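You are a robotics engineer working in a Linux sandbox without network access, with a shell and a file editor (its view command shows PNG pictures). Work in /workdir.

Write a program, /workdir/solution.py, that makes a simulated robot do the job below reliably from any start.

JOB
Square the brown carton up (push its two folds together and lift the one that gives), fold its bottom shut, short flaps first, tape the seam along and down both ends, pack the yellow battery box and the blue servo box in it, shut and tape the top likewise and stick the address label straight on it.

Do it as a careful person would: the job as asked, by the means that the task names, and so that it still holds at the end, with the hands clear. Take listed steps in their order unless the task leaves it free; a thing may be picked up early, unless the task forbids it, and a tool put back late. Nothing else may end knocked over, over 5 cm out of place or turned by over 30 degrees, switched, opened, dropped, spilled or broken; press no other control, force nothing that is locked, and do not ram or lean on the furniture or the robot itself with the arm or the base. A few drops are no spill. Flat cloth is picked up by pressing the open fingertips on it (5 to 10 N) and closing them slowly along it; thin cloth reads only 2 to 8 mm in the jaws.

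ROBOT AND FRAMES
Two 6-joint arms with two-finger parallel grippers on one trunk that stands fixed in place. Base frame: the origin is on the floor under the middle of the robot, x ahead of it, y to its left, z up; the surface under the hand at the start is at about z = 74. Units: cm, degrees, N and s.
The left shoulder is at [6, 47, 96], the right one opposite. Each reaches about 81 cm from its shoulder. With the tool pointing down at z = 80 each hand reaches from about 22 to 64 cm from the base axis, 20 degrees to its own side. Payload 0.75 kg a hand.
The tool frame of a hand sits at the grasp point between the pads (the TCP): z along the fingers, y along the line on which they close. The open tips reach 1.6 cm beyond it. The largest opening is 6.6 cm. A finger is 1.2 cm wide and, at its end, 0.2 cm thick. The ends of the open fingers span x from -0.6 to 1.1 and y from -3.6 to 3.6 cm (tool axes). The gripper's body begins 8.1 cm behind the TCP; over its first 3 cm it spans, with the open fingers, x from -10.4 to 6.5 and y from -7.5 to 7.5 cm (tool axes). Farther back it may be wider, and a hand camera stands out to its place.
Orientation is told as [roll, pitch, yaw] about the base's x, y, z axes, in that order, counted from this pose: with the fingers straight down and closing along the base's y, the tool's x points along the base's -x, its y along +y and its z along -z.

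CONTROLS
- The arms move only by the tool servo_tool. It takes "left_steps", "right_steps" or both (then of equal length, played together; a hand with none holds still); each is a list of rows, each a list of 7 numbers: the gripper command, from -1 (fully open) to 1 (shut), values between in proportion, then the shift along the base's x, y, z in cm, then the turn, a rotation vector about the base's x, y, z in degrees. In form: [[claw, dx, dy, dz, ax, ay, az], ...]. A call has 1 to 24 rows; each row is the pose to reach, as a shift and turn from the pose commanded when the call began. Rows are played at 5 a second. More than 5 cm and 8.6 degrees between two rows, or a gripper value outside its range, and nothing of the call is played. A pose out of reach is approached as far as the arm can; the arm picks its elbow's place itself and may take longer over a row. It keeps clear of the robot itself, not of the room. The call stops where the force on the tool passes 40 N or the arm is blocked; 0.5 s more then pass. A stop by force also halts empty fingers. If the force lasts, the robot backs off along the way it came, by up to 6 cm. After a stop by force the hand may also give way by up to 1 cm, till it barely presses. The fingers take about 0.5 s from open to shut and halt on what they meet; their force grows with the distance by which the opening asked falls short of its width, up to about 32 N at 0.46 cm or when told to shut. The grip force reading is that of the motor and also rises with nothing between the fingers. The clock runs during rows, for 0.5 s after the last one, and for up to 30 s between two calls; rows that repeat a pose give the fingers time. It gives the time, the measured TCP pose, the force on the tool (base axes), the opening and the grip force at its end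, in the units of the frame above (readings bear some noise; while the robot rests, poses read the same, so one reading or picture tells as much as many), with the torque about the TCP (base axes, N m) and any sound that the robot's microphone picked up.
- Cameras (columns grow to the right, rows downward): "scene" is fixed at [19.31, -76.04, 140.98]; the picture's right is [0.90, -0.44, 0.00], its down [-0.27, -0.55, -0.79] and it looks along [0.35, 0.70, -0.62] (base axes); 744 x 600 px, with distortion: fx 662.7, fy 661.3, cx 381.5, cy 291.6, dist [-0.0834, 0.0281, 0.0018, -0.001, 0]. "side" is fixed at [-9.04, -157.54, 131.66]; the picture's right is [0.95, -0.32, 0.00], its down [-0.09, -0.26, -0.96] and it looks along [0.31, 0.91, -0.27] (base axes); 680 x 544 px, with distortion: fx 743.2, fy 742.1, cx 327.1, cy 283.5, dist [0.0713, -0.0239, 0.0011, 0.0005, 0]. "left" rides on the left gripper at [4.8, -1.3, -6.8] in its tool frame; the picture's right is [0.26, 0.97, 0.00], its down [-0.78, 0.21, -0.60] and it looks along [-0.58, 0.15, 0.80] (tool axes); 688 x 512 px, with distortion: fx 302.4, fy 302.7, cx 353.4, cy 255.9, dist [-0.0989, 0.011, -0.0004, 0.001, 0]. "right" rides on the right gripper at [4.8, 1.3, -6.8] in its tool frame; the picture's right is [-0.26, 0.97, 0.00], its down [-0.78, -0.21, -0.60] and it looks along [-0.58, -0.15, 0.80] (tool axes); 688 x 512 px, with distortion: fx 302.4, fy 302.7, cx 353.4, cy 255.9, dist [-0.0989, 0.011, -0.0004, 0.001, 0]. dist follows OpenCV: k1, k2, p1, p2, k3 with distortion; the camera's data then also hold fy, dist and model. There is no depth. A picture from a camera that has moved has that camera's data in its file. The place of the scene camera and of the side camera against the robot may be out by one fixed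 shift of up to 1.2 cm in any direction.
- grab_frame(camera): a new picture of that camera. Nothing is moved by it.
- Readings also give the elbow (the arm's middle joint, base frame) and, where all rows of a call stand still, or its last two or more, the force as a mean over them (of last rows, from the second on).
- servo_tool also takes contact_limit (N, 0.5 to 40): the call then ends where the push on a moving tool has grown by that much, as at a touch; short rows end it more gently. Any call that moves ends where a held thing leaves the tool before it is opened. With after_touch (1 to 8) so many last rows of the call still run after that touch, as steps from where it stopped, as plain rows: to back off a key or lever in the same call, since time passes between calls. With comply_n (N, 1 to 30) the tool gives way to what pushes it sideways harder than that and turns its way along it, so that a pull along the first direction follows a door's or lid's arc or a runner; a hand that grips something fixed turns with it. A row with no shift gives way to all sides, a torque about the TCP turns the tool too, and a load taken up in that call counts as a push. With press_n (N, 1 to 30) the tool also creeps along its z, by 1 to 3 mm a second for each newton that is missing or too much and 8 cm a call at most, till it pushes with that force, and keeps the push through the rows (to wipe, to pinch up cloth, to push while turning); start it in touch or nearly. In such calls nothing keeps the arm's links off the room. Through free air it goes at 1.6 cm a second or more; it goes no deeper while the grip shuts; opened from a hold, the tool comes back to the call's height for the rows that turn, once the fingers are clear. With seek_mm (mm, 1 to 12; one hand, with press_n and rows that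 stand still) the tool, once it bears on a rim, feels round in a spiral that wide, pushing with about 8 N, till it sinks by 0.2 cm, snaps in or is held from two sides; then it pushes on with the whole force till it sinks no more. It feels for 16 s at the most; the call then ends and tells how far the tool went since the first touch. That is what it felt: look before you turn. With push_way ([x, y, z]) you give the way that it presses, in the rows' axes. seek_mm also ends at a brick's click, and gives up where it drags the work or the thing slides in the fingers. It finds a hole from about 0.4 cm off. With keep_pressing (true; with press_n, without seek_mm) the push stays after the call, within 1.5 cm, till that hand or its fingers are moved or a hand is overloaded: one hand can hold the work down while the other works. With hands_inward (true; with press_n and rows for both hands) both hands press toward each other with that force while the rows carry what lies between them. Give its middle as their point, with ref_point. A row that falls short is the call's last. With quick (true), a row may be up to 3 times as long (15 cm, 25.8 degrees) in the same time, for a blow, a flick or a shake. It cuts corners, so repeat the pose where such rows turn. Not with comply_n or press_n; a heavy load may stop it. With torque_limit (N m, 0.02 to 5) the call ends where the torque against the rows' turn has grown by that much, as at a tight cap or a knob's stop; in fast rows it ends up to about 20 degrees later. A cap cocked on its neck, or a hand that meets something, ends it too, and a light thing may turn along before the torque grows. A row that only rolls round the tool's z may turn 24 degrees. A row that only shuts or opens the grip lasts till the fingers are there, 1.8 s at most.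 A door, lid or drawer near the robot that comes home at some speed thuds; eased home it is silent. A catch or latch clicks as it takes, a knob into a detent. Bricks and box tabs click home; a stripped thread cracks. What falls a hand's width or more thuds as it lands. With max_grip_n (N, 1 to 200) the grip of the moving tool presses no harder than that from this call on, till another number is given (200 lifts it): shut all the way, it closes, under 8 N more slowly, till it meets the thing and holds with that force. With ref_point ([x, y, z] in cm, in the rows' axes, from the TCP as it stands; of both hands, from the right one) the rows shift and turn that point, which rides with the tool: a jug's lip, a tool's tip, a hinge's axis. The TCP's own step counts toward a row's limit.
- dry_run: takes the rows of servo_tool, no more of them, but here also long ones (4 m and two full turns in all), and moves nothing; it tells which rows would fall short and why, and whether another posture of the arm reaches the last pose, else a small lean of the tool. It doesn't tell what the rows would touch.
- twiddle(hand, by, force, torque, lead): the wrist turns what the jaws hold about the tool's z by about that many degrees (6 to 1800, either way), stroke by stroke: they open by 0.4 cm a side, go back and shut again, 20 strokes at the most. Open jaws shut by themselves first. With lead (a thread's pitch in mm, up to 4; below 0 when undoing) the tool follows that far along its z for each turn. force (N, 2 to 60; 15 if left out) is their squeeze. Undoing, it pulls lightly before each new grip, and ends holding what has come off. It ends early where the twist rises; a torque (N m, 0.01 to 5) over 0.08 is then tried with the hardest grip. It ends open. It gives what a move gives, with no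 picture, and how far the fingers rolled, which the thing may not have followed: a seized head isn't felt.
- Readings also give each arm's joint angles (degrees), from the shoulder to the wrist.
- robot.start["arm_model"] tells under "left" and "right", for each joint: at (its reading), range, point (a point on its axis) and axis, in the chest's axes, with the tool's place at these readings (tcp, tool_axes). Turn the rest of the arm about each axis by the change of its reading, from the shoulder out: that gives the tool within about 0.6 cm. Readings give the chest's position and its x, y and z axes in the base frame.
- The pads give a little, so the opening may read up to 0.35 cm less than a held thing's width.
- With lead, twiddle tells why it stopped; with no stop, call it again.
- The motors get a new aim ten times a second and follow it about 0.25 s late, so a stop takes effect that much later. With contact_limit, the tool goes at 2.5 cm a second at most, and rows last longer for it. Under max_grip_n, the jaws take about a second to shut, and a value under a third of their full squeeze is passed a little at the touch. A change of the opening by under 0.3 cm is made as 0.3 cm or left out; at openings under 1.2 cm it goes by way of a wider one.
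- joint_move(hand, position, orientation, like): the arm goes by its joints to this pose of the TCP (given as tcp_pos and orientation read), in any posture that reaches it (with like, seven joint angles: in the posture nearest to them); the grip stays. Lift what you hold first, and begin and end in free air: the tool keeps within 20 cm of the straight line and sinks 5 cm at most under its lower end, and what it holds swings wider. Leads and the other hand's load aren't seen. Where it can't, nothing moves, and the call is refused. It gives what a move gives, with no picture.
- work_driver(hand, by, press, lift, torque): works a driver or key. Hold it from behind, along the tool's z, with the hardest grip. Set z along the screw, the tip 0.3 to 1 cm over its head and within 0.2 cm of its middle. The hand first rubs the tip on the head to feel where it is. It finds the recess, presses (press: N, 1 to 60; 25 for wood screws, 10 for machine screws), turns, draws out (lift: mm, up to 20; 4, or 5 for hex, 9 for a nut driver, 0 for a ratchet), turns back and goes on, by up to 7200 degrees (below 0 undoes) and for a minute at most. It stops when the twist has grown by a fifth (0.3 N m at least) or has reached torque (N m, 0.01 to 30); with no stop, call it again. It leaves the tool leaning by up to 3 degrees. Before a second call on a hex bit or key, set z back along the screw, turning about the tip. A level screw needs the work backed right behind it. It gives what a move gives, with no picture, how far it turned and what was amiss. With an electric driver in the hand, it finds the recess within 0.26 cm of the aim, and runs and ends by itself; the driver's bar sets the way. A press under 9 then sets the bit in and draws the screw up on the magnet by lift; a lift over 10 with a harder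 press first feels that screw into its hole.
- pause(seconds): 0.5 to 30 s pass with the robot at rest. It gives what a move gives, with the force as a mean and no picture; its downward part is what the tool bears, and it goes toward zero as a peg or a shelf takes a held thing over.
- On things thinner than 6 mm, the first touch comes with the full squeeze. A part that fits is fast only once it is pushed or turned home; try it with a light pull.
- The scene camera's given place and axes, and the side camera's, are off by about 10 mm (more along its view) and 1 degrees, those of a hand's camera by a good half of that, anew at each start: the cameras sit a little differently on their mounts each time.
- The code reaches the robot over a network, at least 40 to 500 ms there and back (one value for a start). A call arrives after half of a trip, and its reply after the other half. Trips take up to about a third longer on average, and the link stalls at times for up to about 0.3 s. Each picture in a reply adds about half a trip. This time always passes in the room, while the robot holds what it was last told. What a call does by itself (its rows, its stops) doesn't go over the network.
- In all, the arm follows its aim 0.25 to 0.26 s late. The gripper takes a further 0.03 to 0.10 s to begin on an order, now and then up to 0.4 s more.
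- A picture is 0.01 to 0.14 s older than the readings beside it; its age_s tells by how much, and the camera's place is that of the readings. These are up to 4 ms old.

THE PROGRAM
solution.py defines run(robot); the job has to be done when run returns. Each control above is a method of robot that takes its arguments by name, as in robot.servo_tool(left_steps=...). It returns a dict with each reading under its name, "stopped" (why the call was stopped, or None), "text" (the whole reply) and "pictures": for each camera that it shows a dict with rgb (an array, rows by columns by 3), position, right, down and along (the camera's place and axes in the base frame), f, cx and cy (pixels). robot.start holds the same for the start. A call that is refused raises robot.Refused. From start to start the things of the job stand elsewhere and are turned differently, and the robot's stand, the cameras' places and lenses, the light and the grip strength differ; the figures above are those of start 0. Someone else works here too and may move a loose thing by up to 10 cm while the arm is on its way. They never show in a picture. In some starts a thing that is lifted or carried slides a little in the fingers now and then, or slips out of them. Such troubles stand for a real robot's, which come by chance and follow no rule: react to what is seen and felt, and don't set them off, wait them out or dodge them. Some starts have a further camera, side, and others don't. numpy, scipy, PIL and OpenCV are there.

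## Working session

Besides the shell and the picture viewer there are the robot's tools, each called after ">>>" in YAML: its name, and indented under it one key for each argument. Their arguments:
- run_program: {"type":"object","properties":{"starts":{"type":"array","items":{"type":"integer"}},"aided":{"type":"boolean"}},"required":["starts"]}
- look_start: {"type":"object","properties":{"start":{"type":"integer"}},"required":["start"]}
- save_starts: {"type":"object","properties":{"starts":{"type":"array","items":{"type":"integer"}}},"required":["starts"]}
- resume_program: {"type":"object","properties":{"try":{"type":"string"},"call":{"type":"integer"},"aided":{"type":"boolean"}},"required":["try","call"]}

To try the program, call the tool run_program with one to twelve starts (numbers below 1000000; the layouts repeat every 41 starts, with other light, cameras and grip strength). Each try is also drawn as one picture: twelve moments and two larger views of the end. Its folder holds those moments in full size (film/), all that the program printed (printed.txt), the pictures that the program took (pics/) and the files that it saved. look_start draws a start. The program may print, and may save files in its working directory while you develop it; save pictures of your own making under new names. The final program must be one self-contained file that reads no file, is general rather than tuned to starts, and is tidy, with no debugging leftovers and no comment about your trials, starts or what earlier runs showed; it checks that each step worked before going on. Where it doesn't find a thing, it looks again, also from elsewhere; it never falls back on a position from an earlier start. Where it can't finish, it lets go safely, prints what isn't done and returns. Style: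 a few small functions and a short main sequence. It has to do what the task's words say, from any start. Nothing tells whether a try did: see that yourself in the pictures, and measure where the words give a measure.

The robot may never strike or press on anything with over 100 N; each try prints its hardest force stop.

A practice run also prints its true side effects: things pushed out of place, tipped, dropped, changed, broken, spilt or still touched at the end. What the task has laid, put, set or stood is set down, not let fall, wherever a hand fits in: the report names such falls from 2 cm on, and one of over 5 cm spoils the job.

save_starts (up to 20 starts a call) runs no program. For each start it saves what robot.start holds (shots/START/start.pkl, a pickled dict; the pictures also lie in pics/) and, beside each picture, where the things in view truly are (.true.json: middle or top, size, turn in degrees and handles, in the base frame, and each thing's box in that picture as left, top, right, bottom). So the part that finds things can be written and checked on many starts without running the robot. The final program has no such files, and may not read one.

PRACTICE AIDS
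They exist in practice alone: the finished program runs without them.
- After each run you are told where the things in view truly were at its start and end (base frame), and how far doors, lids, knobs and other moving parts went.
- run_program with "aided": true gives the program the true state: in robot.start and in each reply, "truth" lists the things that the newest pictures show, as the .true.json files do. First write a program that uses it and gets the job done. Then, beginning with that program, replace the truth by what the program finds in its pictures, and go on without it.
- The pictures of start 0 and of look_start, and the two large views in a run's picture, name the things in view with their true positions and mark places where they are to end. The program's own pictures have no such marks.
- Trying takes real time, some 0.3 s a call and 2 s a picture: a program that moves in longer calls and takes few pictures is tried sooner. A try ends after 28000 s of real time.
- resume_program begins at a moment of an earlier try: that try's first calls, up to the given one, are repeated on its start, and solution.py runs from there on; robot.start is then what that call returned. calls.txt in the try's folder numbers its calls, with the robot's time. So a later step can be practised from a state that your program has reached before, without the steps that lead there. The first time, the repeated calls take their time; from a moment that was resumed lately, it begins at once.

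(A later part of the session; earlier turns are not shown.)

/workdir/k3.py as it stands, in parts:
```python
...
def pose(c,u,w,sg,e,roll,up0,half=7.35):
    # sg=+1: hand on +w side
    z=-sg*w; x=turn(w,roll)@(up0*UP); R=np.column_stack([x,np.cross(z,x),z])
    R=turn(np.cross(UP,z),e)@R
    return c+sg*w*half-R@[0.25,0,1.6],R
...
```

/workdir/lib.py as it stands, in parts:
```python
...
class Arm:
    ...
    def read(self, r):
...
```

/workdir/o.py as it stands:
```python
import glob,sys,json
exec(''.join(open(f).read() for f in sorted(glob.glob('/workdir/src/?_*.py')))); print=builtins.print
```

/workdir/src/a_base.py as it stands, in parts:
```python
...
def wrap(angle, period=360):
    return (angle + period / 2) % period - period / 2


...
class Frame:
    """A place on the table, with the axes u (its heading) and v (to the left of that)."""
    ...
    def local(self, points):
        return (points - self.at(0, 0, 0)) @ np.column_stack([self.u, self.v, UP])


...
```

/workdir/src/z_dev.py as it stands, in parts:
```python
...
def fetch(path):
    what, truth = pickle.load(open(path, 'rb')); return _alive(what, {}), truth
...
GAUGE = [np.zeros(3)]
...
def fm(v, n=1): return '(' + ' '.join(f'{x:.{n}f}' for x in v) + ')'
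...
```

```bash
cd /workdir; cat src/z_dev.py; cat mock.py | head -80
```

```text
# ---------------------------------------------------------------- development helpers
import pickle, os, builtins, time, traceback, io
np.set_printoptions(precision=2, suppress=True, linewidth=200)
def print(*a, **k):
    with open('log.txt', 'a') as f: builtins.print(*a, file=f, **k)
TRUTH = {}
class Spy:
    def __init__(s, robot, calls=0):
        s.r, s.calls, s.start, s.Refused = robot, calls, robot.start, robot.Refused; s.see(robot.start); s.time = 0
    def see(s, r):
        for t in r.get('truth') or []: TRUTH[t['name'].replace('brown carton ', '')] = dict(t, call=s.calls)
    def __getattr__(s, name):
        def f(**kw):
            s.calls += 1; r = getattr(s.r, name)(**kw); s.see(r); s.time = r.get('time_s', s.time)
            more = [l[:160] for l in r['text'].split('\n') if 'heard' in l or 'reach' in l or 'left the' in l or 'slid' in l]
            if r.get('stopped') or more: print(f'    ![{s.calls}]', (r.get('stopped') or '')[:90], *more)
            return r
        return f
def _plain(o, memo):
    """program objects as plain data"""
    if isinstance(o, Spy): return None
    if type(o).__name__ in ('Arm', 'Bot', 'View', 'Job', 'Carton', 'Thing', 'Frame'):
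        if id(o) not in memo:
            memo[id(o)] = d = {'__c': type(o).__name__}
            d.update({k: _plain(v, memo) for k, v in o.__dict__.items() if k not in ('cache', 'reply')})
        return memo[id(o)]
    if isinstance(o, dict): return {k: _plain(v, memo) for k, v in o.items()}
    if isinstance(o, (list, tuple)): return type(o)(_plain(v, memo) for v in o)
    return o
def _alive(o, memo):
    if isinstance(o, dict) and '__c' in o:
        if id(o) not in memo:
            memo[id(o)] = x = object.__new__(globals()[o['__c']])
            x.__dict__.update({k: _alive(v, memo) for k, v in o.items() if k != '__c'}); x.cache = {}
        return memo[id(o)]
    if isinstance(o, dict): return {k: _alive(v, memo) for k, v in o.items()}
    if isinstance(o, (list, tuple)): return type(o)(_alive(v, memo) for v in o)
    return o
def keep(tag, what):
    k = len([f for f in os.listdir('.') if f.endswith('.pk')])
    pickle.dump((_plain(what, {}), TRUTH), open(f'{k:02}_{tag}.pk', 'wb'))
def fetch(path):
    what, truth = pickle.load(open(path, 'rb')); return _alive(what, {}), truth
def shot(bot, tag, cams=('scene', 'side')):
    for c in cams:
        try: cv2.imwrite(f'{bot.robot.calls:03}_{tag}_{c}.png', bot.robot.grab_frame(camera=c)['pictures'][c]['rgb'][..., ::-1])
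        except bot.robot.Refused: bot.robot.calls -= 0
def draw(v, faces, im=None):
    im = v.rgb[..., ::-1].copy() if im is None else im
    for f in faces:
        for a, b in zip(f, np.roll(f, -1, 0)):
            P = a + np.linspace(0, 1, max(2, int(np.linalg.norm(b - a) * 2)))[:, None] * (b - a)
            for u in v.project(P)[~hidden(v.p, P, faces)]: cv2.circle(im, tuple(np.round(u * 8).astype(int)), 6, (0, 160, 0), -1, cv2.LINE_AA, 3)
    return im
def tpose(name, T=None):
    t = (T or TRUTH).get(name); return None if t is None else np.array([*t['centre'][:2], t['yaw']])
NAMES = {'carton': 'brown carton', 'gun': 'red tape gun', 'label': 'address label', 'yellow': 'yellow battery box', 'blue': 'blue servo box'}
GAUGE = [np.zeros(3)]
def mapped(p):
    g = GAUGE[0]; p = np.array(p, float); return point((turn(UP, g[2]) @ point(p, 0))[:2] + g[:2], p[2])
def gauge(bot):
    for t in [t for t in bot.robot.start.get('truth') or [] if t['name'] in NAMES.values()]:
        d = np.subtract(TRUTH[t['name'].replace('brown carton ', '')]['centre'], t['centre'])
        if np.linalg.norm(d) > 0.5: print('MOVED early', t['name'], d)
    ns = [n for n in NAMES if bot.places[n] is not None and NAMES[n] in TRUTH]
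    def res(g):
        GAUGE[0] = g; return np.concatenate([(mapped(TRUTH[NAMES[n]]['centre']) - bot.places[n])[:2] for n in ns])
    if ns:
        r = least_squares(res, np.zeros(3), loss='soft_l1', f_scale=0.3); GAUGE[0] = bot.gauge = r.x; print('gauge', r.x, ns, r.fun)
def versus(name, pose, was):
    t = TRUTH.get(NAMES[name])
    if was is not None and np.linalg.norm((pose - was)[:2]) > 2: print('MOVED?', name, was, pose)
    if t: print('   seen', name, pose, 'err', (pose - mapped(t['centre']))[:2], round(wrap(pose[2] - t['yaw'] - GAUGE[0][2], 180), 1), 'z', t['centre'][2])
def fm(v, n=1): return '(' + ' '.join(f'{x:.{n}f}' for x in v) + ')'
def tr(bot, tag=''):
    s = f'[{bot.robot.calls}] {tag}'; F = Frame(bot.places.get('carton', (0, 0, 0)))
    for a in bot.arms:
        if a.p[2] < 99 and abs(a.p[1]) < 40: s += f' {a.side[0].upper()}{fm(F.local(a.p))} lag{fm(F.local(a.aim) - F.local(a.p))} F{fm(F.local(a.force) - F.local(0 * UP), 0)}'
    for n, t in sorted(TRUTH.items()):
        if 'now' in t and abs(t['now']) > 0.9 and n not in ('back wall', 'right wall') and not (getattr(bot, 'rim', 0) == UPRIGHT and 'top' not in n): s += f' {"".join(w[0] for w in n.split())}={t["now"]:.0f}'
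    t = TRUTH.get('brown carton')
    if t: s += f' C{fm(mapped(t["centre"]))} {t["yaw"] + GAUGE[0][2]:.0f} t{t.get("tilt")}'
    print(s)
def glob_(p):
    import glob; return sorted(glob.glob(p))[-1]
STEP = [0]
def ck(bot, tag):
    if tag == 'mid': tag = f's{STEP[0] - 1}'
    bot.pause(); bot.calls = bot.robot.calls; keep(f'ck_{tag}_T{bot.robot.time:.1f}', bot); print('CKPT', tag, 'call', bot.calls, 'time', bot.robot.time)
def failed(bot):
    print('FAILED at', [l.split('line ')[-1].replace(', in', '') for l in traceback.format_exc().split('\n') if 'line ' in l][1:]); tr(bot); shot(bot, 'fail', ('scene', 'side', 'left', 'right'))
OLD = dict(take_stock=0, park_gun=1, park_boxes=2, squeeze2=3, standup=4, shorts2=5, gun_down=6, over=6, placed_up=7, blue=9, top_shorts=10, top_turned=10)
def restore(robot):
    if robot.start['time_s'] < 1: return Bot(Spy(robot)), 0
    import glob
    c = [(abs(float(f.split('_T')[-1][:-3]) - robot.start['time_s']), f) for f in glob.glob('/workdir/runs/*/*_ck_*_T*.pk')]
    def miss(f): return sum(np.abs(a.q - np.delete(robot.start[a.side + '_joint angles'], 2)).sum() for a in fetch(f)[0].arms)
    path = min([f for d, f in sorted(c)[:6]], key=miss); print('from', path, robot.start['time_s'], miss(path))
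    bot, T = fetch(path); TRUTH.update(T); bot.robot = Spy(robot, bot.calls); GAUGE[0] = getattr(bot, 'gauge', np.zeros(3)); bot.reply = robot.start
    for k, v in dict(edge=26, heard='', taped=False, corner=2, flaps=np.zeros(4), rim=None).items():
        if not hasattr(bot, k): setattr(bot, k, v)
    if miss(path) > 1:
        bot.note(robot.start)
        for a in bot.arms: a.rest(); a.busy = False; a.grip = OPEN if a.width > 3 else SHUT
    tag = path.split('_ck_')[1].split('_T')[0]
    return bot, (OLD[tag] if tag in OLD else int(tag[1:])) + 1
def main(robot, last=14, tries=1, first=None, before=None, extra=None):
    bot, k0 = restore(robot)
    if before: before(bot)
    for k in range(k0 if first is None else first, last + 1):
        STEP[0] = k; print('==', k, STEPS[k][0], f'(t={bot.robot.time:.0f})')
        try:
            if not attempt(bot, STEPS[k][1], tries): print('GAVE UP'); return
        except Exception: print('BUG', traceback.format_exc()); shot(bot, 'bug'); return
        ck(bot, f's{k}')
    if extra:
        try: extra(bot)
        except Exception: print('BUG', traceback.format_exc()); tr(bot); shot(bot, 'bug', ('scene', 'side', 'left', 'right'))
    print('END')
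def peek(bot, tag=''):
    """fresh truth"""
    bot.robot.grab_frame(camera='scene'); tr(bot, tag)
def gt(bot, tag=''):
    """the gun's roller: aimed, by the hand's pose and by the truth"""
    bot.robot.grab_frame(camera='scene'); c, R = bot.carton, bot.R
    t = TRUTH['red tape gun']; A, r = in_hand(getattr(bot, 'seat', SEAT), ROLLER); top = np.array([0, 0, c.rim + CARD]); G0 = R.R @ A
    def res(x):
        G = spin(x) @ G0; return np.r_[(G @ [-9.33, -1.66, 0] - mapped(t['handles'][0]) + mapped(t['centre'])) / 0.07, (np.degrees(np.arccos(G[2, 2])) - t['tilt']) / 0.4, wrap(bearing(G[:, 0]) - t['yaw'] - GAUGE[0][2]) * np.hypot(*G[:2, 0]) / 0.4, x / 5]
    x = least_squares(res, np.zeros(3)).x; true = mapped(t['centre']) + spin(x) @ G0 @ (ROLLER * [1, 1, 0])
    walls = [TRUTH[n] for n in ('left wall', 'right wall')]
    print(f'[{bot.robot.calls}] {tag} aim{fm(c.local(R.aim + R.aim_R @ r) - top)} hand{fm(c.local(R.p + R.R @ r) - top)} true{fm(c.local(true) - top)} rot{fm(G0.T @ x, 0)} F{fm(c.local(R.force) - c.local(0 * UP), 0)} w {R.width} q{fm(R.q[3:], 0)} C{fm(c.local(mapped(np.mean([w["centre"] for w in walls], 0)))[:2])} {wrap(TRUTH["brown carton"]["yaw"] + GAUGE[0][2] - c.pose[2], 180):.0f}',
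          *[f'{TRUTH[n]["now"]:.0f}' for n in sorted(TRUTH) if n.startswith(('front', 'back')) and 'flap' in n])
def ct(bot, stop):
    bot.robot.grab_frame(camera='scene'); F = stop[0]; w = [mapped(TRUTH[n]['centre']) for n in ('brown carton', 'back wall', 'left wall', 'right wall')]
    print(f'[{bot.robot.calls}]', fm(stop[1:]), *[f'{a.side[0]} lag{fm(F.local(a.aim) - F.local(a.p))} rot{fm(rotvec(a.aim_R @ a.R.T), 0)} F{a.force @ F.v:.0f} q{fm(a.q[3:], 0)}' for a in bot.arms], 'C', fm(F.local(np.mean(w, 0))), 'ends', fm(F.local(w[3]) - F.local(w[2])), 'sides', fm(F.local(w[1]) - F.local(w[0])))
def bt(bot, colour, tag):
    peek(bot, tag); t = TRUTH[NAMES[colour]]; print('      box', fm(bot.carton.local(mapped(t['centre']))), round(wrap(t['yaw'] + GAUGE[0][2] - bot.carton.pose[2] - 90, 180)), t.get('tilt'), 'age', bot.robot.calls - t['call'])
def lt(bot, tag, cams=('scene',)):
    shot(bot, tag, cams); t = TRUTH['address label']; L = bot.L
    print(f'[{bot.robot.calls}] {tag} L{fm(L.p)} lag{fm(L.aim - L.p)} F{fm(L.force, 0)} w {L.width} q{fm(L.q, 0)} label{fm(mapped(t["centre"]))} {t["yaw"] + GAUGE[0][2]:.1f} t{t.get("tilt")} age {bot.robot.calls - t["call"]}', {k: v for k, v in t.items() if k not in ('centre', 'yaw', 'tilt', 'call', 'name', 'box')})
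"""kinematic mock: perfect tracking; records joint slack, wrist pitch and joint speed per source line"""
exec(open('/workdir/o.py').read())
import inspect
def _no(*a, **k): pass
peek = tr = gt = ct = bt = lt = shot = keep = ck = versus = _no
_print = print
print = _no
class FakeRobot:
    calls = 0
    class Refused(Exception): pass
class Mock(Bot):
    def __init__(s, label=(60, 15, -90)):
        s.robot = FakeRobot(); s.places = dict(label=np.array(label, float), gun=np.array([45, -58, 0.]), yellow=np.array([48, -43, 20.]), blue=np.array([35, -43, 85.]), home=np.array([45, -40, 0.]))
        s.parking = {k: tuple(s.places[k]) for k in ('gun', 'yellow', 'blue')}
        s.corner, s.flaps, s.rim, s.taped, s.heard, s.rec = 2, np.zeros(4), None, False, '', []
        s.L, s.R = s.arms = Arm('left'), Arm('right')
        for a in s.arms: s.put(a, np.array(ASIDE[a.side], float), DOWN)
    def put(s, a, p, R):
        a.p = a.aim = p; a.R = a.aim_R = R; a.q = a.last = a.joints(p, R); a.force = np.zeros(3); a.width = OPEN; a.reading = (a.q, p, R)
    def pause(s, *a): pass
    def bend_wrist(s, arm, end):
        A = arm.arc(end, 30); b = A[:, 4] * np.sign(end[4]); q = A[b >= min(10, b[-1])][0]; s.put(arm, *arm.forward(q)); arm.q = q; s.hops = getattr(s, 'hops', 0) + 1
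    def play(s, paths, **o):
        where = [f'{f.function}:{f.lineno}' for f in inspect.stack(0)[1:6] if f.function not in ('go', 'move', 'reach', 'travel', 'land', 'feel', 'bear', 'grip', 'come_down', 'let_go', 'rise', 'pinch')][0]
        free = any(f.function == 'travel' for f in inspect.stack(0)[1:3])
        for a, path in paths.items():
            for p, R, g in interpolate({a: (a.aim, a.aim_R, a.grip)}, {a: path}, 0.5, 1.5)[a] if not free else path:
                q = a.joints(p, R, a.q)
                if q is None: s.rec.append((where, a.side[0], -99, 99, 0, a.q, 0)); raise Trouble('beyond reach ' + where)
                sl = np.minimum(q - JOINT_MIN, JOINT_MAX - q); w = np.linalg.norm(p - 21.6 * R[:, 2] - a.shoulder)
                H = hand_points(p, R); guard = np.maximum(H[:, 0] - 17, H[:, 2] - 83).min()
                s.rec.append((where, a.side[0], sl.min(), 99 if free else abs(q[4]), 0 if free else np.abs(q - a.q).max(), q, guard)); a.q = q
            a.p = a.aim = p; a.R = a.aim_R = R; a.grip = g
        s.heard = 'rip'
    def bear(s, arm, force): s.move(arm, arm.aim - UP); arm.p = arm.p + UP
    def land(s, arm, p, most=1): s.reach({arm: [(p + 1.6 * UP,), (p - 0.5 * UP,)]}); return np.zeros(3)
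    def grip(s, arm, opening, force=200): arm.grip = opening; return 0.3
def confirm(bot, arm, shape, frame): return frame
def see_seat(bot): return SEAT
def report(name, cases, limit=(7, 14, 8)):
    """cases: (tag, function of a fresh mock)"""
    worst = {}
    for tag, f in cases:
        b = Mock()
        try: f(b)
        except Trouble as t: worst.setdefault(('TROUBLE ' + str(t), ''), [(-99, tag, 0), (99, tag, 0), (0, tag, 0), (99, tag, 0), 0])[4] += 1
        for where, side, sl, q5, step, q, guard in b.rec:
            w = worst.setdefault((where, side), [(99,), (99,), (0,), (99,), 0])
            if sl < w[0][0]: w[0] = (sl, tag, q)
            if q5 < w[1][0]: w[1] = (q5, tag, q)
            if step > w[2][0]: w[2] = (step, tag, q)
            if guard < w[3][0]: w[3] = (guard, tag, q)
    _print('##', name)
    for (where, side), w in worst.items():
        if where.startswith('TROUBLE'): _print('  ', where, w[4], w[0][1]); continue
        out = [f'{n} {x[0]:.0f} @{x[1]} q{fm(x[2], 0)}' for n, x, bad in zip(('slack', 'q5', 'step', 'guard'), w, (w[0][0] < limit[0], w[1][0] < limit[1], w[2][0] > limit[2], w[3][0] < 2.5)) if bad]
        if out: _print('  ', where, side, ' | '.join(out[:2]))
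def corners(mid, tol):
    return [np.array(mid, float) + np.array(k) * tol for k in itertools.product((-1, 1), repeat=3)]

def ring_(mid, r, yaw):
    return [np.array(mid, float) + point(r * heading(a), s * yaw) for a in range(0, 360, 60) for s in (-1, 1)]
LABELS = [(60, 15, -90), (55.55, -1.22, -88.7), (48.69, 2.13, -96.98), (50.68, 6.75, -81.06)]
```

```bash
cd /workdir; cat > t11.py <<'EOF'
exec(open('/workdir/o.py').read())
import glob
for d in sorted(glob.glob('runs/12[45]_*')):
    f = glob.glob(d + '/*ck_s14*')
    if not f: continue
    bot, T = fetch(f[0]); GAUGE[0] = bot.gauge
    w = np.mean([T[n]['centre'] for n in ('brown carton', 'back wall', 'left wall', 'right wall')], 0)
    F = Frame((*w[:2], wrap(T['brown carton']['yaw'] + 20, 180) - 20))
    print_ = builtins.print
    print_(d[5:], 'front flap', fm(F.local(np.array(T['front top flap']['centre']))), 'label', fm(F.local(np.array(T['address label']['centre'])), 2), round(wrap(T['address label']['yaw'] - F.pose[2] - 90, 180), 1), T['address label'].get('tilt'), T['address label']['foot_top_z'], 'yaw', T['brown carton']['yaw'], T['address label']['yaw'])
EOF
python3 t11.py; sed -n 80,200p mock.py
```

```text
124_start208 front flap (0.4 -3.6 9.3) label (-0.32 -0.01 9.50) -1.0 0 [83.4, 83.5] yaw 160.0 -111.0
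124_start209 front flap (0.3 -3.7 9.3) label (-0.61 -0.07 9.50) 0.0 0 [83.4, 83.5] yaw 159.0 -111.0
124_start212 front flap (0.3 -3.6 9.3) label (-0.34 0.06 9.50) 0.0 0 [83.4, 83.5] yaw 159.0 -111.0
124_start216 front flap (0.2 -3.6 9.3) label (-0.44 0.19 9.50) 0.0 0 [83.4, 83.5] yaw 160.0 -110.0
124_start220 front flap (0.2 -3.6 9.3) label (-0.26 0.12 9.50) -1.0 0 [83.4, 83.5] yaw 159.0 -112.0
124_start222 front flap (0.3 -3.6 9.3) label (-0.64 0.10 9.50) 0.0 0 [83.4, 83.5] yaw 161.0 -109.0
124_start223 front flap (0.3 -3.6 9.3) label (-0.19 0.25 9.50) 0.0 0 [83.4, 83.5] yaw 161.0 -109.0
124_start224 front flap (0.4 -3.6 9.3) label (-0.30 0.07 9.50) 0.0 0 [83.4, 83.5] yaw 159.0 -111.0
124_start232 front flap (0.3 -3.6 9.3) label (-0.61 0.09 9.50) -1.0 0 [83.4, 83.5] yaw 162.0 -109.0
124_start233 front flap (0.3 -3.6 9.3) label (-0.55 0.20 9.50) 0.0 0 [83.4, 83.5] yaw 160.0 -110.0
125_start225 front flap (0.3 -3.6 9.3) label (-0.37 0.14 9.50) -1.0 0 [83.4, 83.5] yaw 161.0 -110.0
125_start234 front flap (0.3 -3.6 9.3) label (-0.20 0.24 9.50) 0.0 0 [83.4, 83.5] yaw 159.0 -111.0
125_start237 front flap (0.3 -3.6 9.3) label (-0.52 0.10 9.50) -1.0 0 [83.4, 83.5] yaw 160.0 -111.0
125_start238 front flap (0.3 -3.6 9.3) label (-0.47 0.13 9.50) -1.0 0 [83.4, 83.5] yaw 161.0 -110.0
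125_start240 front flap (0.3 -3.7 9.3) label (-0.25 0.10 9.50) 1.0 0 [83.4, 83.5] yaw 160.0 -109.0
125_start241 front flap (0.4 -3.6 9.3) label (-0.43 0.00 9.50) 0.0 0 [83.4, 83.5] yaw 160.0 -110.0
125_start242 front flap (0.4 -3.6 9.3) label (-0.46 -0.19 9.50) -1.0 0 [83.4, 83.5] yaw 160.0 -111.0
```

```bash
cd /workdir; cat src/c_fit.py src/d_things.py; grep -h stuck runs/12[45]_*/log.txt | awk '{print $NF}' | sort -n | tr '\n' ' '
```

```text
# ---------------------------------------------------------------- fitting shapes to pictures

def edge_field(rgb, clear, blur):
    """Where a picture has edges and which way they run: the cosine and sine of twice their normal's angle."""
    image = cv2.GaussianBlur(np.log(rgb.astype(np.float32) + 15), (0, 0), 0.8)
    dy, dx = np.gradient(image, axis=(0, 1))
    energy = cv2.GaussianBlur((dx * dx + dy * dy).mean(2), (0, 0), 1.6) + 0.009 ** 2
    field = np.stack([(dx * dx - dy * dy).mean(2), (2 * dx * dy).mean(2)], -1) * (clear / energy)[..., None]
    return cv2.GaussianBlur(field, (0, 0), blur) * np.float32(np.sqrt(1 + blur ** 2 / 2))


def hidden(eye, points, faces):
    """Which points the faces (parallelograms) hide from the eye."""
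    a, b = faces[:, 1] - faces[:, 0], faces[:, 3] - faces[:, 0]
    frames = np.linalg.inv(np.stack([a, b, np.cross(a, b) / np.linalg.norm(np.cross(a, b), axis=1)[:, None]], -1))
    e = np.einsum('fij,fj->fi', frames, eye - faces[:, 0])
    p = np.einsum('fij,nfj->nfi', frames, points[:, None] - faces[:, 0])
    t = e[:, 2] / (e[:, 2] - p[..., 2] + 1e-9)
    hit = e[:, :2] + t[..., None] * (p[..., :2] - e[:, :2])
    return ((t > 0) & (t < 0.998) & (hit > 0).all(-1) & (hit < 1).all(-1)).any(1)


def agreement(views, shape, guess, spacing):
    """Gives a function that scores many poses near the guess by how well the shape's edges lie on the views' edges,
    and the number of places at which it compares them."""
    faces = shape(guess[None])[0]
    ends = np.roll(faces, -1, 1).reshape(-1, 3)
    counts = np.round(np.linalg.norm(ends - faces.reshape(-1, 3), axis=1) / spacing).astype(int)
    edge = np.repeat(np.arange(len(counts)), counts)
    part = np.concatenate([(np.arange(n) + 0.5) / max(n, 1) for n in counts])[:, None]

    def marks(x):
        faces = shape(x)
        a, b = (f.reshape(len(x), -1, 3)[:, edge] for f in (faces, np.roll(faces, -1, 2)))
        return (a + part * (b - a)).astype(np.float32), (b - a).astype(np.float32)

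    points = marks(guess[None])[0][0]
    shown = [v.sees(points) & ~hidden(v.p, points, faces) for v in views]

    def score(x, blur):
        if len(x) > 1000:
            return np.concatenate([score(x[i:i + 1000], blur) for i in range(0, len(x), 1000)])
        points, ways = marks(x)
        total = np.zeros(len(x))
        for v, seen in zip(views, shown):
            if seen.any():
                here = v.project(points[:, seen])
                dx, dy = np.moveaxis(v.project(points[:, seen] + 0.02 * ways[:, seen]) - here, -1, 0)
                field = cv2.remap(v.edges(blur), here.astype(np.float32), None, cv2.INTER_LINEAR)
                total += ((field[..., 0] * (dy * dy - dx * dx) - field[..., 1] * 2 * dx * dy)
                          / (dx * dx + dy * dy + 1e-9)).sum(1)
        return total / max(np.sum(shown), 20)

    return score, np.sum(shown)


def fit(views, shape, guess, spread, tries=1200, spacing=1.5):
    """The pose near the guess at which the shape fits the views best, and how well it fits."""
    random, guess, spread = np.random.default_rng(0), np.array(guess, float), np.array(spread, float)
    crowd = guess + spread * random.normal(size=(tries, len(guess)))
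    for blur, rounds in ((5, 5), (2, 6), (0.6, 6)):
        score = agreement(views, shape, crowd[:20].mean(0) if blur < 5 else guess, spacing)[0]
        for _ in range(rounds):
            crowd = crowd[np.argsort(-score(crowd, blur))[:40]]
            a, b, c = crowd[random.integers(0, 40, (3, 200))]
            steps = spread * random.normal(size=a.shape) * (random.random(a.shape) < 0.4) * 0.1 * blur
            crowd = np.concatenate([crowd, a + 0.6 * (b - c) + steps * random.random((200, 1))])
    scores = score(crowd, 0.6)
    return crowd[scores.argmax()], scores.max()


def placed(faces, x):
    """Faces put on the table at the places and turns x[:, :3]."""
    c, s = (f(np.radians(x[:, 2]))[:, None, None] for f in (np.cos, np.sin))
    along, across, up = np.moveaxis(faces + np.zeros((len(x), 1, 1, 1)), -1, 0)
    return np.stack([x[:, 0, None, None] + c * along - s * across, x[:, 1, None, None] + s * along + c * across,
                     TABLE + up], -1)


def face(corner, a, b):
    corner, a, b = np.broadcast_arrays(corner, a, b)
    return np.stack([corner, corner + a, corner + a + b, corner + b], -2)


def block(size, middle=(0, 0), foot=0.0):
    """The top and the sides of a block."""
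    a, b, c = np.diag(size)
    low = point(middle, foot) - (a + b) / 2
    return np.array([face(low + c, a, b), face(low, a, c), face(low + b, a, c), face(low, b, c), face(low + a, b, c)])


def mosaic(views, images, points):
    """The views' images at the points, blended so that the steepest views count most."""
    weights = np.array([v.sees(points) * ((v.p[2] - points[..., 2]) / np.linalg.norm(points - v.p, axis=-1)) ** 4
                        for v in views])
    values = np.array([v.sample(image, points) for v, image in zip(views, images)])
    return np.einsum('vij,vij...->ij...', weights / (weights.sum(0) + 0.02), values)


class Plan:
    """The table from straight above, pieced together from views at one height; shapes are fitted to it roughly."""
    low, high, per_cm, p = np.array([16, -86]), np.array([76, 38]), 4, np.array([45, 0, 1e4])

    def __init__(self, views, height):
        points = grid(self.low, self.high, TABLE + height, self.per_cm)
        rgb = mosaic(views, [cv2.GaussianBlur(v.rgb, (0, 0), 1) for v in views], points)
        self.edges = functools.cache(lambda blur: edge_field(rgb, 1.0, blur).astype(np.float32))

    def project(self, points):
        return (points[..., :2] - self.low) * self.per_cm

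    def sees(self, points):
        return np.ones(points.shape[:-1], bool)


# ---------------------------------------------------------------- the things

CARD, FLAP = 0.35, 7.0
LENGTH, WIDTH, HEIGHT = 20.0, 14.0, 9.1         # inside the carton
BOXES = {'yellow': (11.0, 3.5, 3.5), 'blue': (7.0, 4.8, 2.8)}


def tube(corner_angle, upper, lower=None):
    """The carton's faces about its middle, its length along x. Flaps go round from the one at -y, 0 is straight."""
    a = np.radians(corner_angle)
    side = np.column_stack([np.cos(a), np.sin(a), 0 * a])
    corner, faces = -LENGTH / 2 * X - WIDTH / 2 * side, []
    for k, way in enumerate((X + 0 * side, side, -X + 0 * side, -side)):
        length, half = (WIDTH, HEIGHT / 2 - CARD) if k % 2 else (LENGTH, HEIGHT / 2)
        out = np.cross(way, UP)
        faces.append(face(corner + CARD * out - half * UP, length * way, 2 * half * UP))
        for end, flaps in ((UP, upper), (-UP, lower)):
            if flaps is not None:
                c, s = (f(np.radians(flaps))[..., k, None] for f in (np.cos, np.sin))
                faces.append(face(corner + 0.3 * way + half * end + CARD * (c * out + s * end),
                                  (length - 0.6) * way, FLAP * (c * end - s * out)))
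        corner = corner + length * way
    return np.stack(faces, 1)


def lying_carton(x):
    """x: the middle of the long wall on the table, its heading, the corner angle and that of the flap nearest on top."""
    a = x[:, 3, None, None]
    along, up, across = np.moveaxis(tube(x[:, 3], np.zeros(4), x[:, 4:] * [0, 0, 1, 0]), -1, 0)
    return placed(np.stack([along + WIDTH / 2 * cos(a), across, up + WIDTH / 2 * sin(a) + CARD], -1), x)


def flat_carton(x):
    return lying_carton(np.column_stack([x, np.tile((2, 0), (len(x), 1))]))


def line(corners, height):
    """Edges from corner to corner, as thin faces."""
    corners = [point(corner, height) for corner in corners]
    return np.array([face(a, b - a, 0.02 * unit(np.cross(UP, b - a))) for a, b in zip(corners, corners[1:])])


def ring(middle, radius, height):
    return line([middle + radius * heading(a)[:2] for a in range(0, 361, 24)], height)


HANDLE, HUB = block((12.4, 2.2, 3.2), (-9.0, -1.7), 1.3), ring((3.3, 0.9), 3.75, 5.5)
GUN = np.concatenate([HANDLE, HUB, ring((3.3, 0.9), 5.3, 5.4)])
OVERTURNED_GUN = np.concatenate([block((10.8, 2.2, 3.2), (-9.6, 1.8), 0.4), ring((3.5, -0.9), 5.3, 5.4)[8:14],
                                 line([(13.9, 5.8), (9.5, 4.8), (-4, 3.5), (-4, -2), (6.4, -2.2), (14.5, 4.8)], 5.6)])
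LABEL = block((7.6, 11.4, 7.5))[:1]
FEEDER = np.concatenate([LABEL, block((11.8, 10.9, 7.4), (0, 2.95))])


def tint(view, colour):
    """How much each pixel has that colour, from 0 to 1."""
    r, g, b = np.moveaxis(np.log(cv2.GaussianBlur(view.rgb, (0, 0), 1).astype(np.float32) + 8), -1, 0)
    lead = {'yellow': g - b - 2.5 * np.abs(r - g) - 0.06, 'blue': b - r - 0.28, 'red': r - 2 * g + b - 0.3}[colour]
    return np.clip(lead / 0.15, 0, 1) * (view.rgb.max(2) > 45)


def spots(views, colour, outlines, turns):
    """The two likeliest poses at which these level outlines are filled with that colour."""
    points = grid(Plan.low, Plan.high, TABLE + outlines[0][0, 2], 3)
    plan, scores = mosaic(views, [tint(v, colour) for v in views], points).astype(np.float32), []
    for angle in turns:
        inside = np.zeros((121, 121), np.float32)
        for outline in outlines:
            cv2.fillConvexPoly(inside, np.round(60 + 3 * outline @ turn(UP, angle).T)[:, :2].astype(np.int32), 1)
        around = cv2.dilate(inside, np.ones((9, 9))) - inside
        scores.append(cv2.filter2D(plan, -1, inside / inside.sum() - 0.5 * around / around.sum(),
                                   borderType=cv2.BORDER_CONSTANT))
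    scores, out = np.array(scores), []
    while len(out) < 2 and scores.max() > 0.25:
        k, i, j = np.unravel_index(scores.argmax(), scores.shape)
        out.append((*points[i, j, :2], turns[k]))
        scores[:, np.linalg.norm(points - points[i, j], axis=-1) < 7] = 0
    return out


def best_fit(views, faces, guesses, least=0.6):
    """The pose at which these faces fit best, tried from each guess; None where none fits well."""
    def near(guess):
        return fit(views, lambda x: placed(faces, x), guess, (0.6, 0.6, 6), 600, 0.8)

    fits = [near(guess) for guess in guesses]
    fits += [near(pose) for pose, _ in fits]
    print('   fits', *[f'{x} {s:.2f}' for x, s in sorted(fits, key=lambda f: -f[1])[:1]], np.array([s for _, s in fits]))  #DEV
    pose, score = max(fits, key=lambda f: f[1], default=(None, 0))
    return pose if score > least else None


def find_box(views, colour, foot=0.0):
    faces = block(BOXES[colour], foot=foot)
    return best_fit(views, faces, spots(views, colour, faces[:1], range(0, 180, 10)), 0.9)


def find_gun(views):
    return best_fit(views, GUN, spots(views, 'red', [HANDLE[0], HUB[:, 0]], range(-80, 81, 5)))


def find_overturned_gun(views):
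    return best_fit(views, OVERTURNED_GUN, spots(views, 'red', OVERTURNED_GUN[:1], range(-80, 81, 5)), 0.76)


def find_fallen_gun(views):
    pose = find_gun(views)
    return find_overturned_gun(views) if pose is None else pose


def find_label(views):
    rough = fit([Plan(views, 7.5)], lambda x: placed(FEEDER[:2], x), (56, 12, -90), (5, 8, 14), 12000)[0]
    return best_fit(views, FEEDER, [rough + shift for shift in (0, 2.5 * X, -2.5 * X, 2.5 * Y, -2.5 * Y)])


def find_edge(views):
    """Where the wood of the table begins, ahead of the robot."""
    points = grid((16, -40), (39, 8), TABLE, 2.5)
    warmth = mosaic(views, [np.log((v.rgb[..., 0] + np.float32(8)) / (v.rgb[..., 2] + np.float32(8))) for v in views], points)
    steps = np.convolve(np.median(warmth, axis=0), [1, 1, 1, 0, -1, -1, -1], 'valid')
    return points[0, steps.argmax() + 3, 0]


def find_flat_carton(views):
    rough = fit([Plan(views, 1)], flat_carton, (40, -9, -90), (7, 8, 28), 20000)[0]
    pose, score = fit(views, flat_carton, rough, (0.4, 0.4, 1.5), 300)
    print('   carton', rough, pose, score)  #DEV
    return pose if score > 0.64 else None
0.54 0.55 0.57 0.57 0.58 0.58 0.58 0.58 0.6 0.61 0.7 0.72 0.72 0.74 0.8 0.82 0.84 1.32 1.43 1.47 1.55 1.58 1.62 1.67 1.69 1.7 1.71 1.73 1.75 1.78 1.78 1.8 1.82 1.85 
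```

```bash
cd /workdir; cat src/b_sight.py
```

```text
# ---------------------------------------------------------------- the hand cameras

CAMERA = np.array([4.8, 1.3, -8.4])         # the right hand's, from the fingertips; the left one's is mirrored
SIGHT = np.array([-0.38, -0.12, 0.92])      # the way in which it sees past the fingers best
ASIDE = {'left': [28, 42, 104], 'right': [30, -56, 102]}
SURVEY = {      # joint angles from which the cameras see the table with the wrists set very differently
    'left': [[7, -19, 140, 74, 40, 104], [9, 10, 93, 35, 96, -12], [40, 30, 74, 41, 89, 1],
             [32, 40, 48, 45, 94, 100], [59, 5, 93, -1, 56, 101], [47, 33, 54, -10, 79, -99],
             [70, 10, 110, -69, 42, -112]],
    'right': [[-35, -19, 136, 63, 68, 84], [-17, 10, 107, 55, 80, 95], [35, -10, 137, 79, 39, 18],
              [31, 29, 72, 31, 90, 14], [40, 31, 53, -17, 99, -110], [54, 30, 75, -52, 93, -121],
              [41, -29, 139, -56, 66, -53]]}


class View:
    """A picture from a hand camera: projects points and casts rays in the base frame."""

    def __init__(self, picture, arm):
        self.arm, self.reading, self.width = arm, arm.reading, arm.width
        self.rgb = np.ascontiguousarray(picture['rgb'])
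        self.K = np.array([[picture['f'], 0, picture['cx']], [0, picture.get('fy', picture['f']), picture['cy']],
                           [0, 0, 1.0]])
        self.dist = np.array(picture.get('dist', np.zeros(5)), float)
        u, _, vt = np.linalg.svd(np.column_stack([picture['right'], picture['down'], picture['along']]))
        _, p, R = arm.reading
        self.in_hand = R.T @ (picture['position'] - p), R.T @ u @ vt
        self.place()

    def place(self):
        """Puts the camera where the arm's calibration says it is."""
        p, R = self.hand = self.arm.true_pose(*self.reading, self.arm.offset)
        self.p = p + R @ (self.in_hand[0] + self.arm.mount[:3])
        self.R = R @ spin(self.arm.mount[3:]) @ self.in_hand[1]
        self.cache = {}

    def project(self, points):
        c = (points - self.p) @ self.R
        x, y = (np.clip(c[..., k] / np.maximum(c[..., 2], 1e-3), -1.7, 1.7) for k in (0, 1))
        k1, k2, p1, p2, k3 = self.dist
        r2 = np.minimum(x * x + y * y, 3.0)
        k = 1 + r2 * (k1 + r2 * (k2 + r2 * k3))
        bent = x * k + 2 * p1 * x * y + p2 * (r2 + 2 * x * x), y * k + p1 * (r2 + 2 * y * y) + 2 * p2 * x * y
        return np.stack(bent, -1) * self.K[[0, 1], [0, 1]] + self.K[:2, 2]

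    def rays(self, pixels):
        """In the camera's axes."""
        flat = cv2.undistortPointsIter(np.reshape(pixels, (-1, 1, 2)).astype(float), self.K, self.dist, None, None,
                                       (cv2.TERM_CRITERIA_COUNT, 25, 0))[:, 0]
        return np.column_stack([flat, np.ones(len(flat))])

    def sample(self, image, points):
        """The image's values where the points are seen; zero outside the picture."""
        pixels = self.project(points).astype(np.float32)
        rows = pixels.reshape(-1, pixels.shape[-2], 2)
        values = np.concatenate([cv2.remap(image, part, None, cv2.INTER_LINEAR)
                                 for part in np.array_split(rows, len(rows) // 30000 + 1)])
        return values.reshape(pixels.shape[:-1] + image.shape[2:])

    def clear(self):
        """A mask of the picture without its rim and the hand's own fingers."""
        if 'clear' not in self.cache:
            mask = np.ones(self.rgb.shape[:2], np.float32)
            for side in (-1, 1):
                outline = (FINGER + self.width / 2 * Y) * [1, side, 1]
                pixels = self.project(self.hand[0] + outline @ self.hand[1].T)
                pixels = np.concatenate([pixels, pixels[-4:] + [side * 150, 400], pixels[-4:] + [0, 400]])
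                cv2.fillConvexPoly(mask, cv2.convexHull(pixels.astype(np.int32)), 0)
            self.cache['clear'] = cv2.erode(mask, np.ones((11, 11)), borderValue=0)
        return self.cache['clear']

    def sees(self, points):
        return self.sample(self.clear(), points) > 0.99

    def edges(self, blur):
        if blur not in self.cache:
            self.cache[blur] = edge_field(self.rgb, self.clear(), blur)
        return self.cache[blur]


def grid(low, high, z, per_cm):
    """Level points in rows of y and columns of x."""
    x, y = np.meshgrid(*(np.arange(a, b, 1 / per_cm) for a, b in zip(low, high)))
    return np.stack([x, y, np.full_like(x, z)], -1)


def table_features(view):
    """Places, rays and descriptors of the features in a view, found as if seen from straight above."""
    low, per_cm = np.array([18, -60]), 11
    points = grid(low, [72, 32], TABLE, per_cm)
    steep = np.linalg.norm(points - view.p, axis=-1) < 1.8 * (view.p[2] - TABLE)
    mask = cv2.erode((view.sees(points) & steep).astype(np.uint8), np.ones((7, 7)))
    image = view.sample(view.rgb[..., 2] // 2 + view.rgb[..., 1] // 2, points)
    found, descriptors = cv2.SIFT_create(contrastThreshold=0.006).detectAndCompute(image, mask)
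    best = np.argsort([-f.response for f in found])[:2500]
    places = np.array([point(low + np.array(found[k].pt) / per_cm - 0.25 / per_cm, TABLE) for k in best])
    return places, view.rays(view.project(places)), descriptors[best]


def matched_rays(views):
    """For features that look alike in two views: the views' numbers, the rays, and whether they fit a plane."""
    features, out = [table_features(v) for v in views], []
    for (i, a), (j, b) in itertools.combinations(enumerate(features), 2):
        pairs = np.array([(m.queryIdx, m.trainIdx) for m, other in cv2.BFMatcher().knnMatch(a[2], b[2], k=2)
                          if m.distance < 0.85 * other.distance], int).reshape(-1, 2)
        pairs = pairs[np.linalg.norm(a[0][pairs[:, 0]] - b[0][pairs[:, 1]], axis=1) < 10]
        if len(pairs) >= 10:
            good = cv2.findHomography(a[0][pairs[:, 0], :2], b[0][pairs[:, 1], :2], cv2.RANSAC, 0.3)[1].ravel()
            out += [(i, j, a[1][m], b[1][n], bool(g) and good.sum() >= 12) for (m, n), g in zip(pairs, good)]
    return [np.array(column) for column in zip(*out)]


def calibrate(arms, views):
    """Finds the joints' offsets and the cameras' mounts at which all views agree. Gives what is left of the error."""
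    first, second, first_ray, second_ray, use = matched_rays(views)
    spread = np.tile([1, 0.25, 0.25, 3, 3, 3, 0.7, 0.7, 0.9, 0.5, 0.5, 0.5], 2)

    def meeting(x):
        """How far each two rays miss each other, how high over the table they meet, and at what angle."""
        for arm, part in zip(arms, x.reshape(2, 2, 6)):
            arm.offset, arm.mount = part
        for v in views:
            v.place()
        places, axes = np.array([v.p for v in views]), np.array([v.R for v in views])
        ways = [np.einsum('nij,nj->ni', axes[k], ray) for k, ray in ((first, first_ray), (second, second_ray))]
        slopes = [w[:, :2] / w[:, 2:] for w in ways]
        hits = [places[k, :2] + s * (TABLE - places[k, 2:]) for k, s in zip((first, second), slopes)]
        gap, parallax = hits[0] - hits[1], slopes[0] - slopes[1]
        angle = np.linalg.norm(parallax, axis=1)
        return ((gap[:, 0] * parallax[:, 1] - gap[:, 1] * parallax[:, 0]) / angle,
                -(gap * parallax).sum(1) / angle ** 2, angle)

    def errors(x, noise, use, level):
        miss, height, angle = meeting(x)
        e = np.concatenate([miss[use], (height * angle)[level]]) / noise
        return np.concatenate([np.sign(e) * np.sqrt(np.log1p(e * e)) * 0.5, x / spread])

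    x, level = np.zeros(24), np.zeros_like(use)
    for noise in (1.0, 0.2, 0.1, 0.07, 0.07):
        x = least_squares(errors, x, args=(noise, use, level), x_scale=spread, max_nfev=10).x
        miss, height, angle = meeting(x)
        if noise < 1:
            use = (np.abs(miss) < 0.3) & (height > -1.5) & (height < 12)
            heights = np.arange(-1.5, 1.5, 0.02)
            density = np.exp(-((height[use & (angle > 0.3), None] - heights) / 0.15) ** 2).sum(0)
            peaks = (density == ndimage.maximum_filter1d(density, 31)) & (density > 0.35 * density.max())
            level = use & (np.abs(height - heights[peaks][0]) < 0.2 + 0.05 / angle) & (angle > 0.2)
    print('CAL', use.sum(), level.sum(), np.bincount(np.r_[first[use], second[use]]), np.median(np.abs(miss[use])).round(3), heights[peaks], '\n', x.reshape(2, 12))  #DEV
    return np.median(np.abs(miss[use]))


def photo(bot, arm):
    return View(bot.robot.grab_frame(camera=arm.side)['pictures'][arm.side], arm)


def look(bot, arm, target, distance, *sights):
    """Pictures of the target from that distance, looking about along each sight. The hand starts high and empty."""
    views, mirror = [], np.array([1, arm.mirror[0], 1])
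    for sight in sights or [-UP]:
        options = []
        for lean, roll in itertools.product((0, 0.2, 0.4, 0.7), range(0, 360, 20)):
            way = unit(unit(sight) + lean * heading(bearing(target - arm.shoulder)))
            R = turn(way, roll) @ tool(way, Y) @ tool(SIGHT * mirror, Y).T
            p = target - distance * way - R @ (CAMERA * mirror)
            q, hand = arm.joints(p, R), hand_points(p, R)
            free = np.all((hand[:, 0] < 60) & ((hand[:, 0] > 20) | (hand[:, 2] > 93)))
            if free and arm.slack(p, R) > 6 and q[4] > 15 and abs(q[3]) < 100:
                options.append((np.abs(q - arm.q).sum() + 500 * lean, p, R))
        if options:
            _, p, R = min(options, key=lambda o: o[0])
            bot.travel({arm: (p, R, OPEN)})
            bot.pause()
            views.append(photo(bot, arm))
    if not views:
        raise Trouble('there is no place to look from')
    keep('look', views)  #DEV
    return views


def rise(bot, *arms, height=95):
    """The hands go up: straight, or with the fingers turning down where the wrist would lock on that way."""
    for arm in arms:
        p, R = point(arm.aim, max(arm.aim[2], height)), arm.aim_R
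        while np.linalg.norm(arm.wrist(p, R)) > 60.2:
            p = p - 0.5 * heading(bearing(p - arm.shoulder))
        if arm.ease([(stop, R) for stop in np.linspace(arm.aim, p, 12)], arm.q) > 5 or R[2, 2] < -0.9:
            bot.check(bot.move(arm, p, free=True))
        else:
            bot.travel({arm: (p, spin(45 * np.cross(R[:, 2], -UP)) @ R, arm.grip)})


def stand_aside(bot, *arms):
    """The hands rise and go to the sides."""
    rise(bot, *arms)
    bot.travel({arm: (np.array(ASIDE[arm.side], float), DOWN, OPEN) for arm in arms})


def survey(bot):
    """Looks over the table with both hands, and calibrates them on what they see."""
    views = []
    stand_aside(bot, *bot.arms)
    for arm in bot.arms:
        for q in SURVEY[arm.side]:
            bot.travel({arm: (*arm.forward(np.array(q, float)), OPEN)})
            bot.pause()
            views.append(photo(bot, arm))
        stand_aside(bot, arm)
    keep('survey', views)  #DEV
    if calibrate(bot.arms, views) > 0.1:
        raise Trouble('the hand cameras do not agree')
    for arm in bot.arms:
        arm.read(bot.reply)
        arm.rest()
    return views
```

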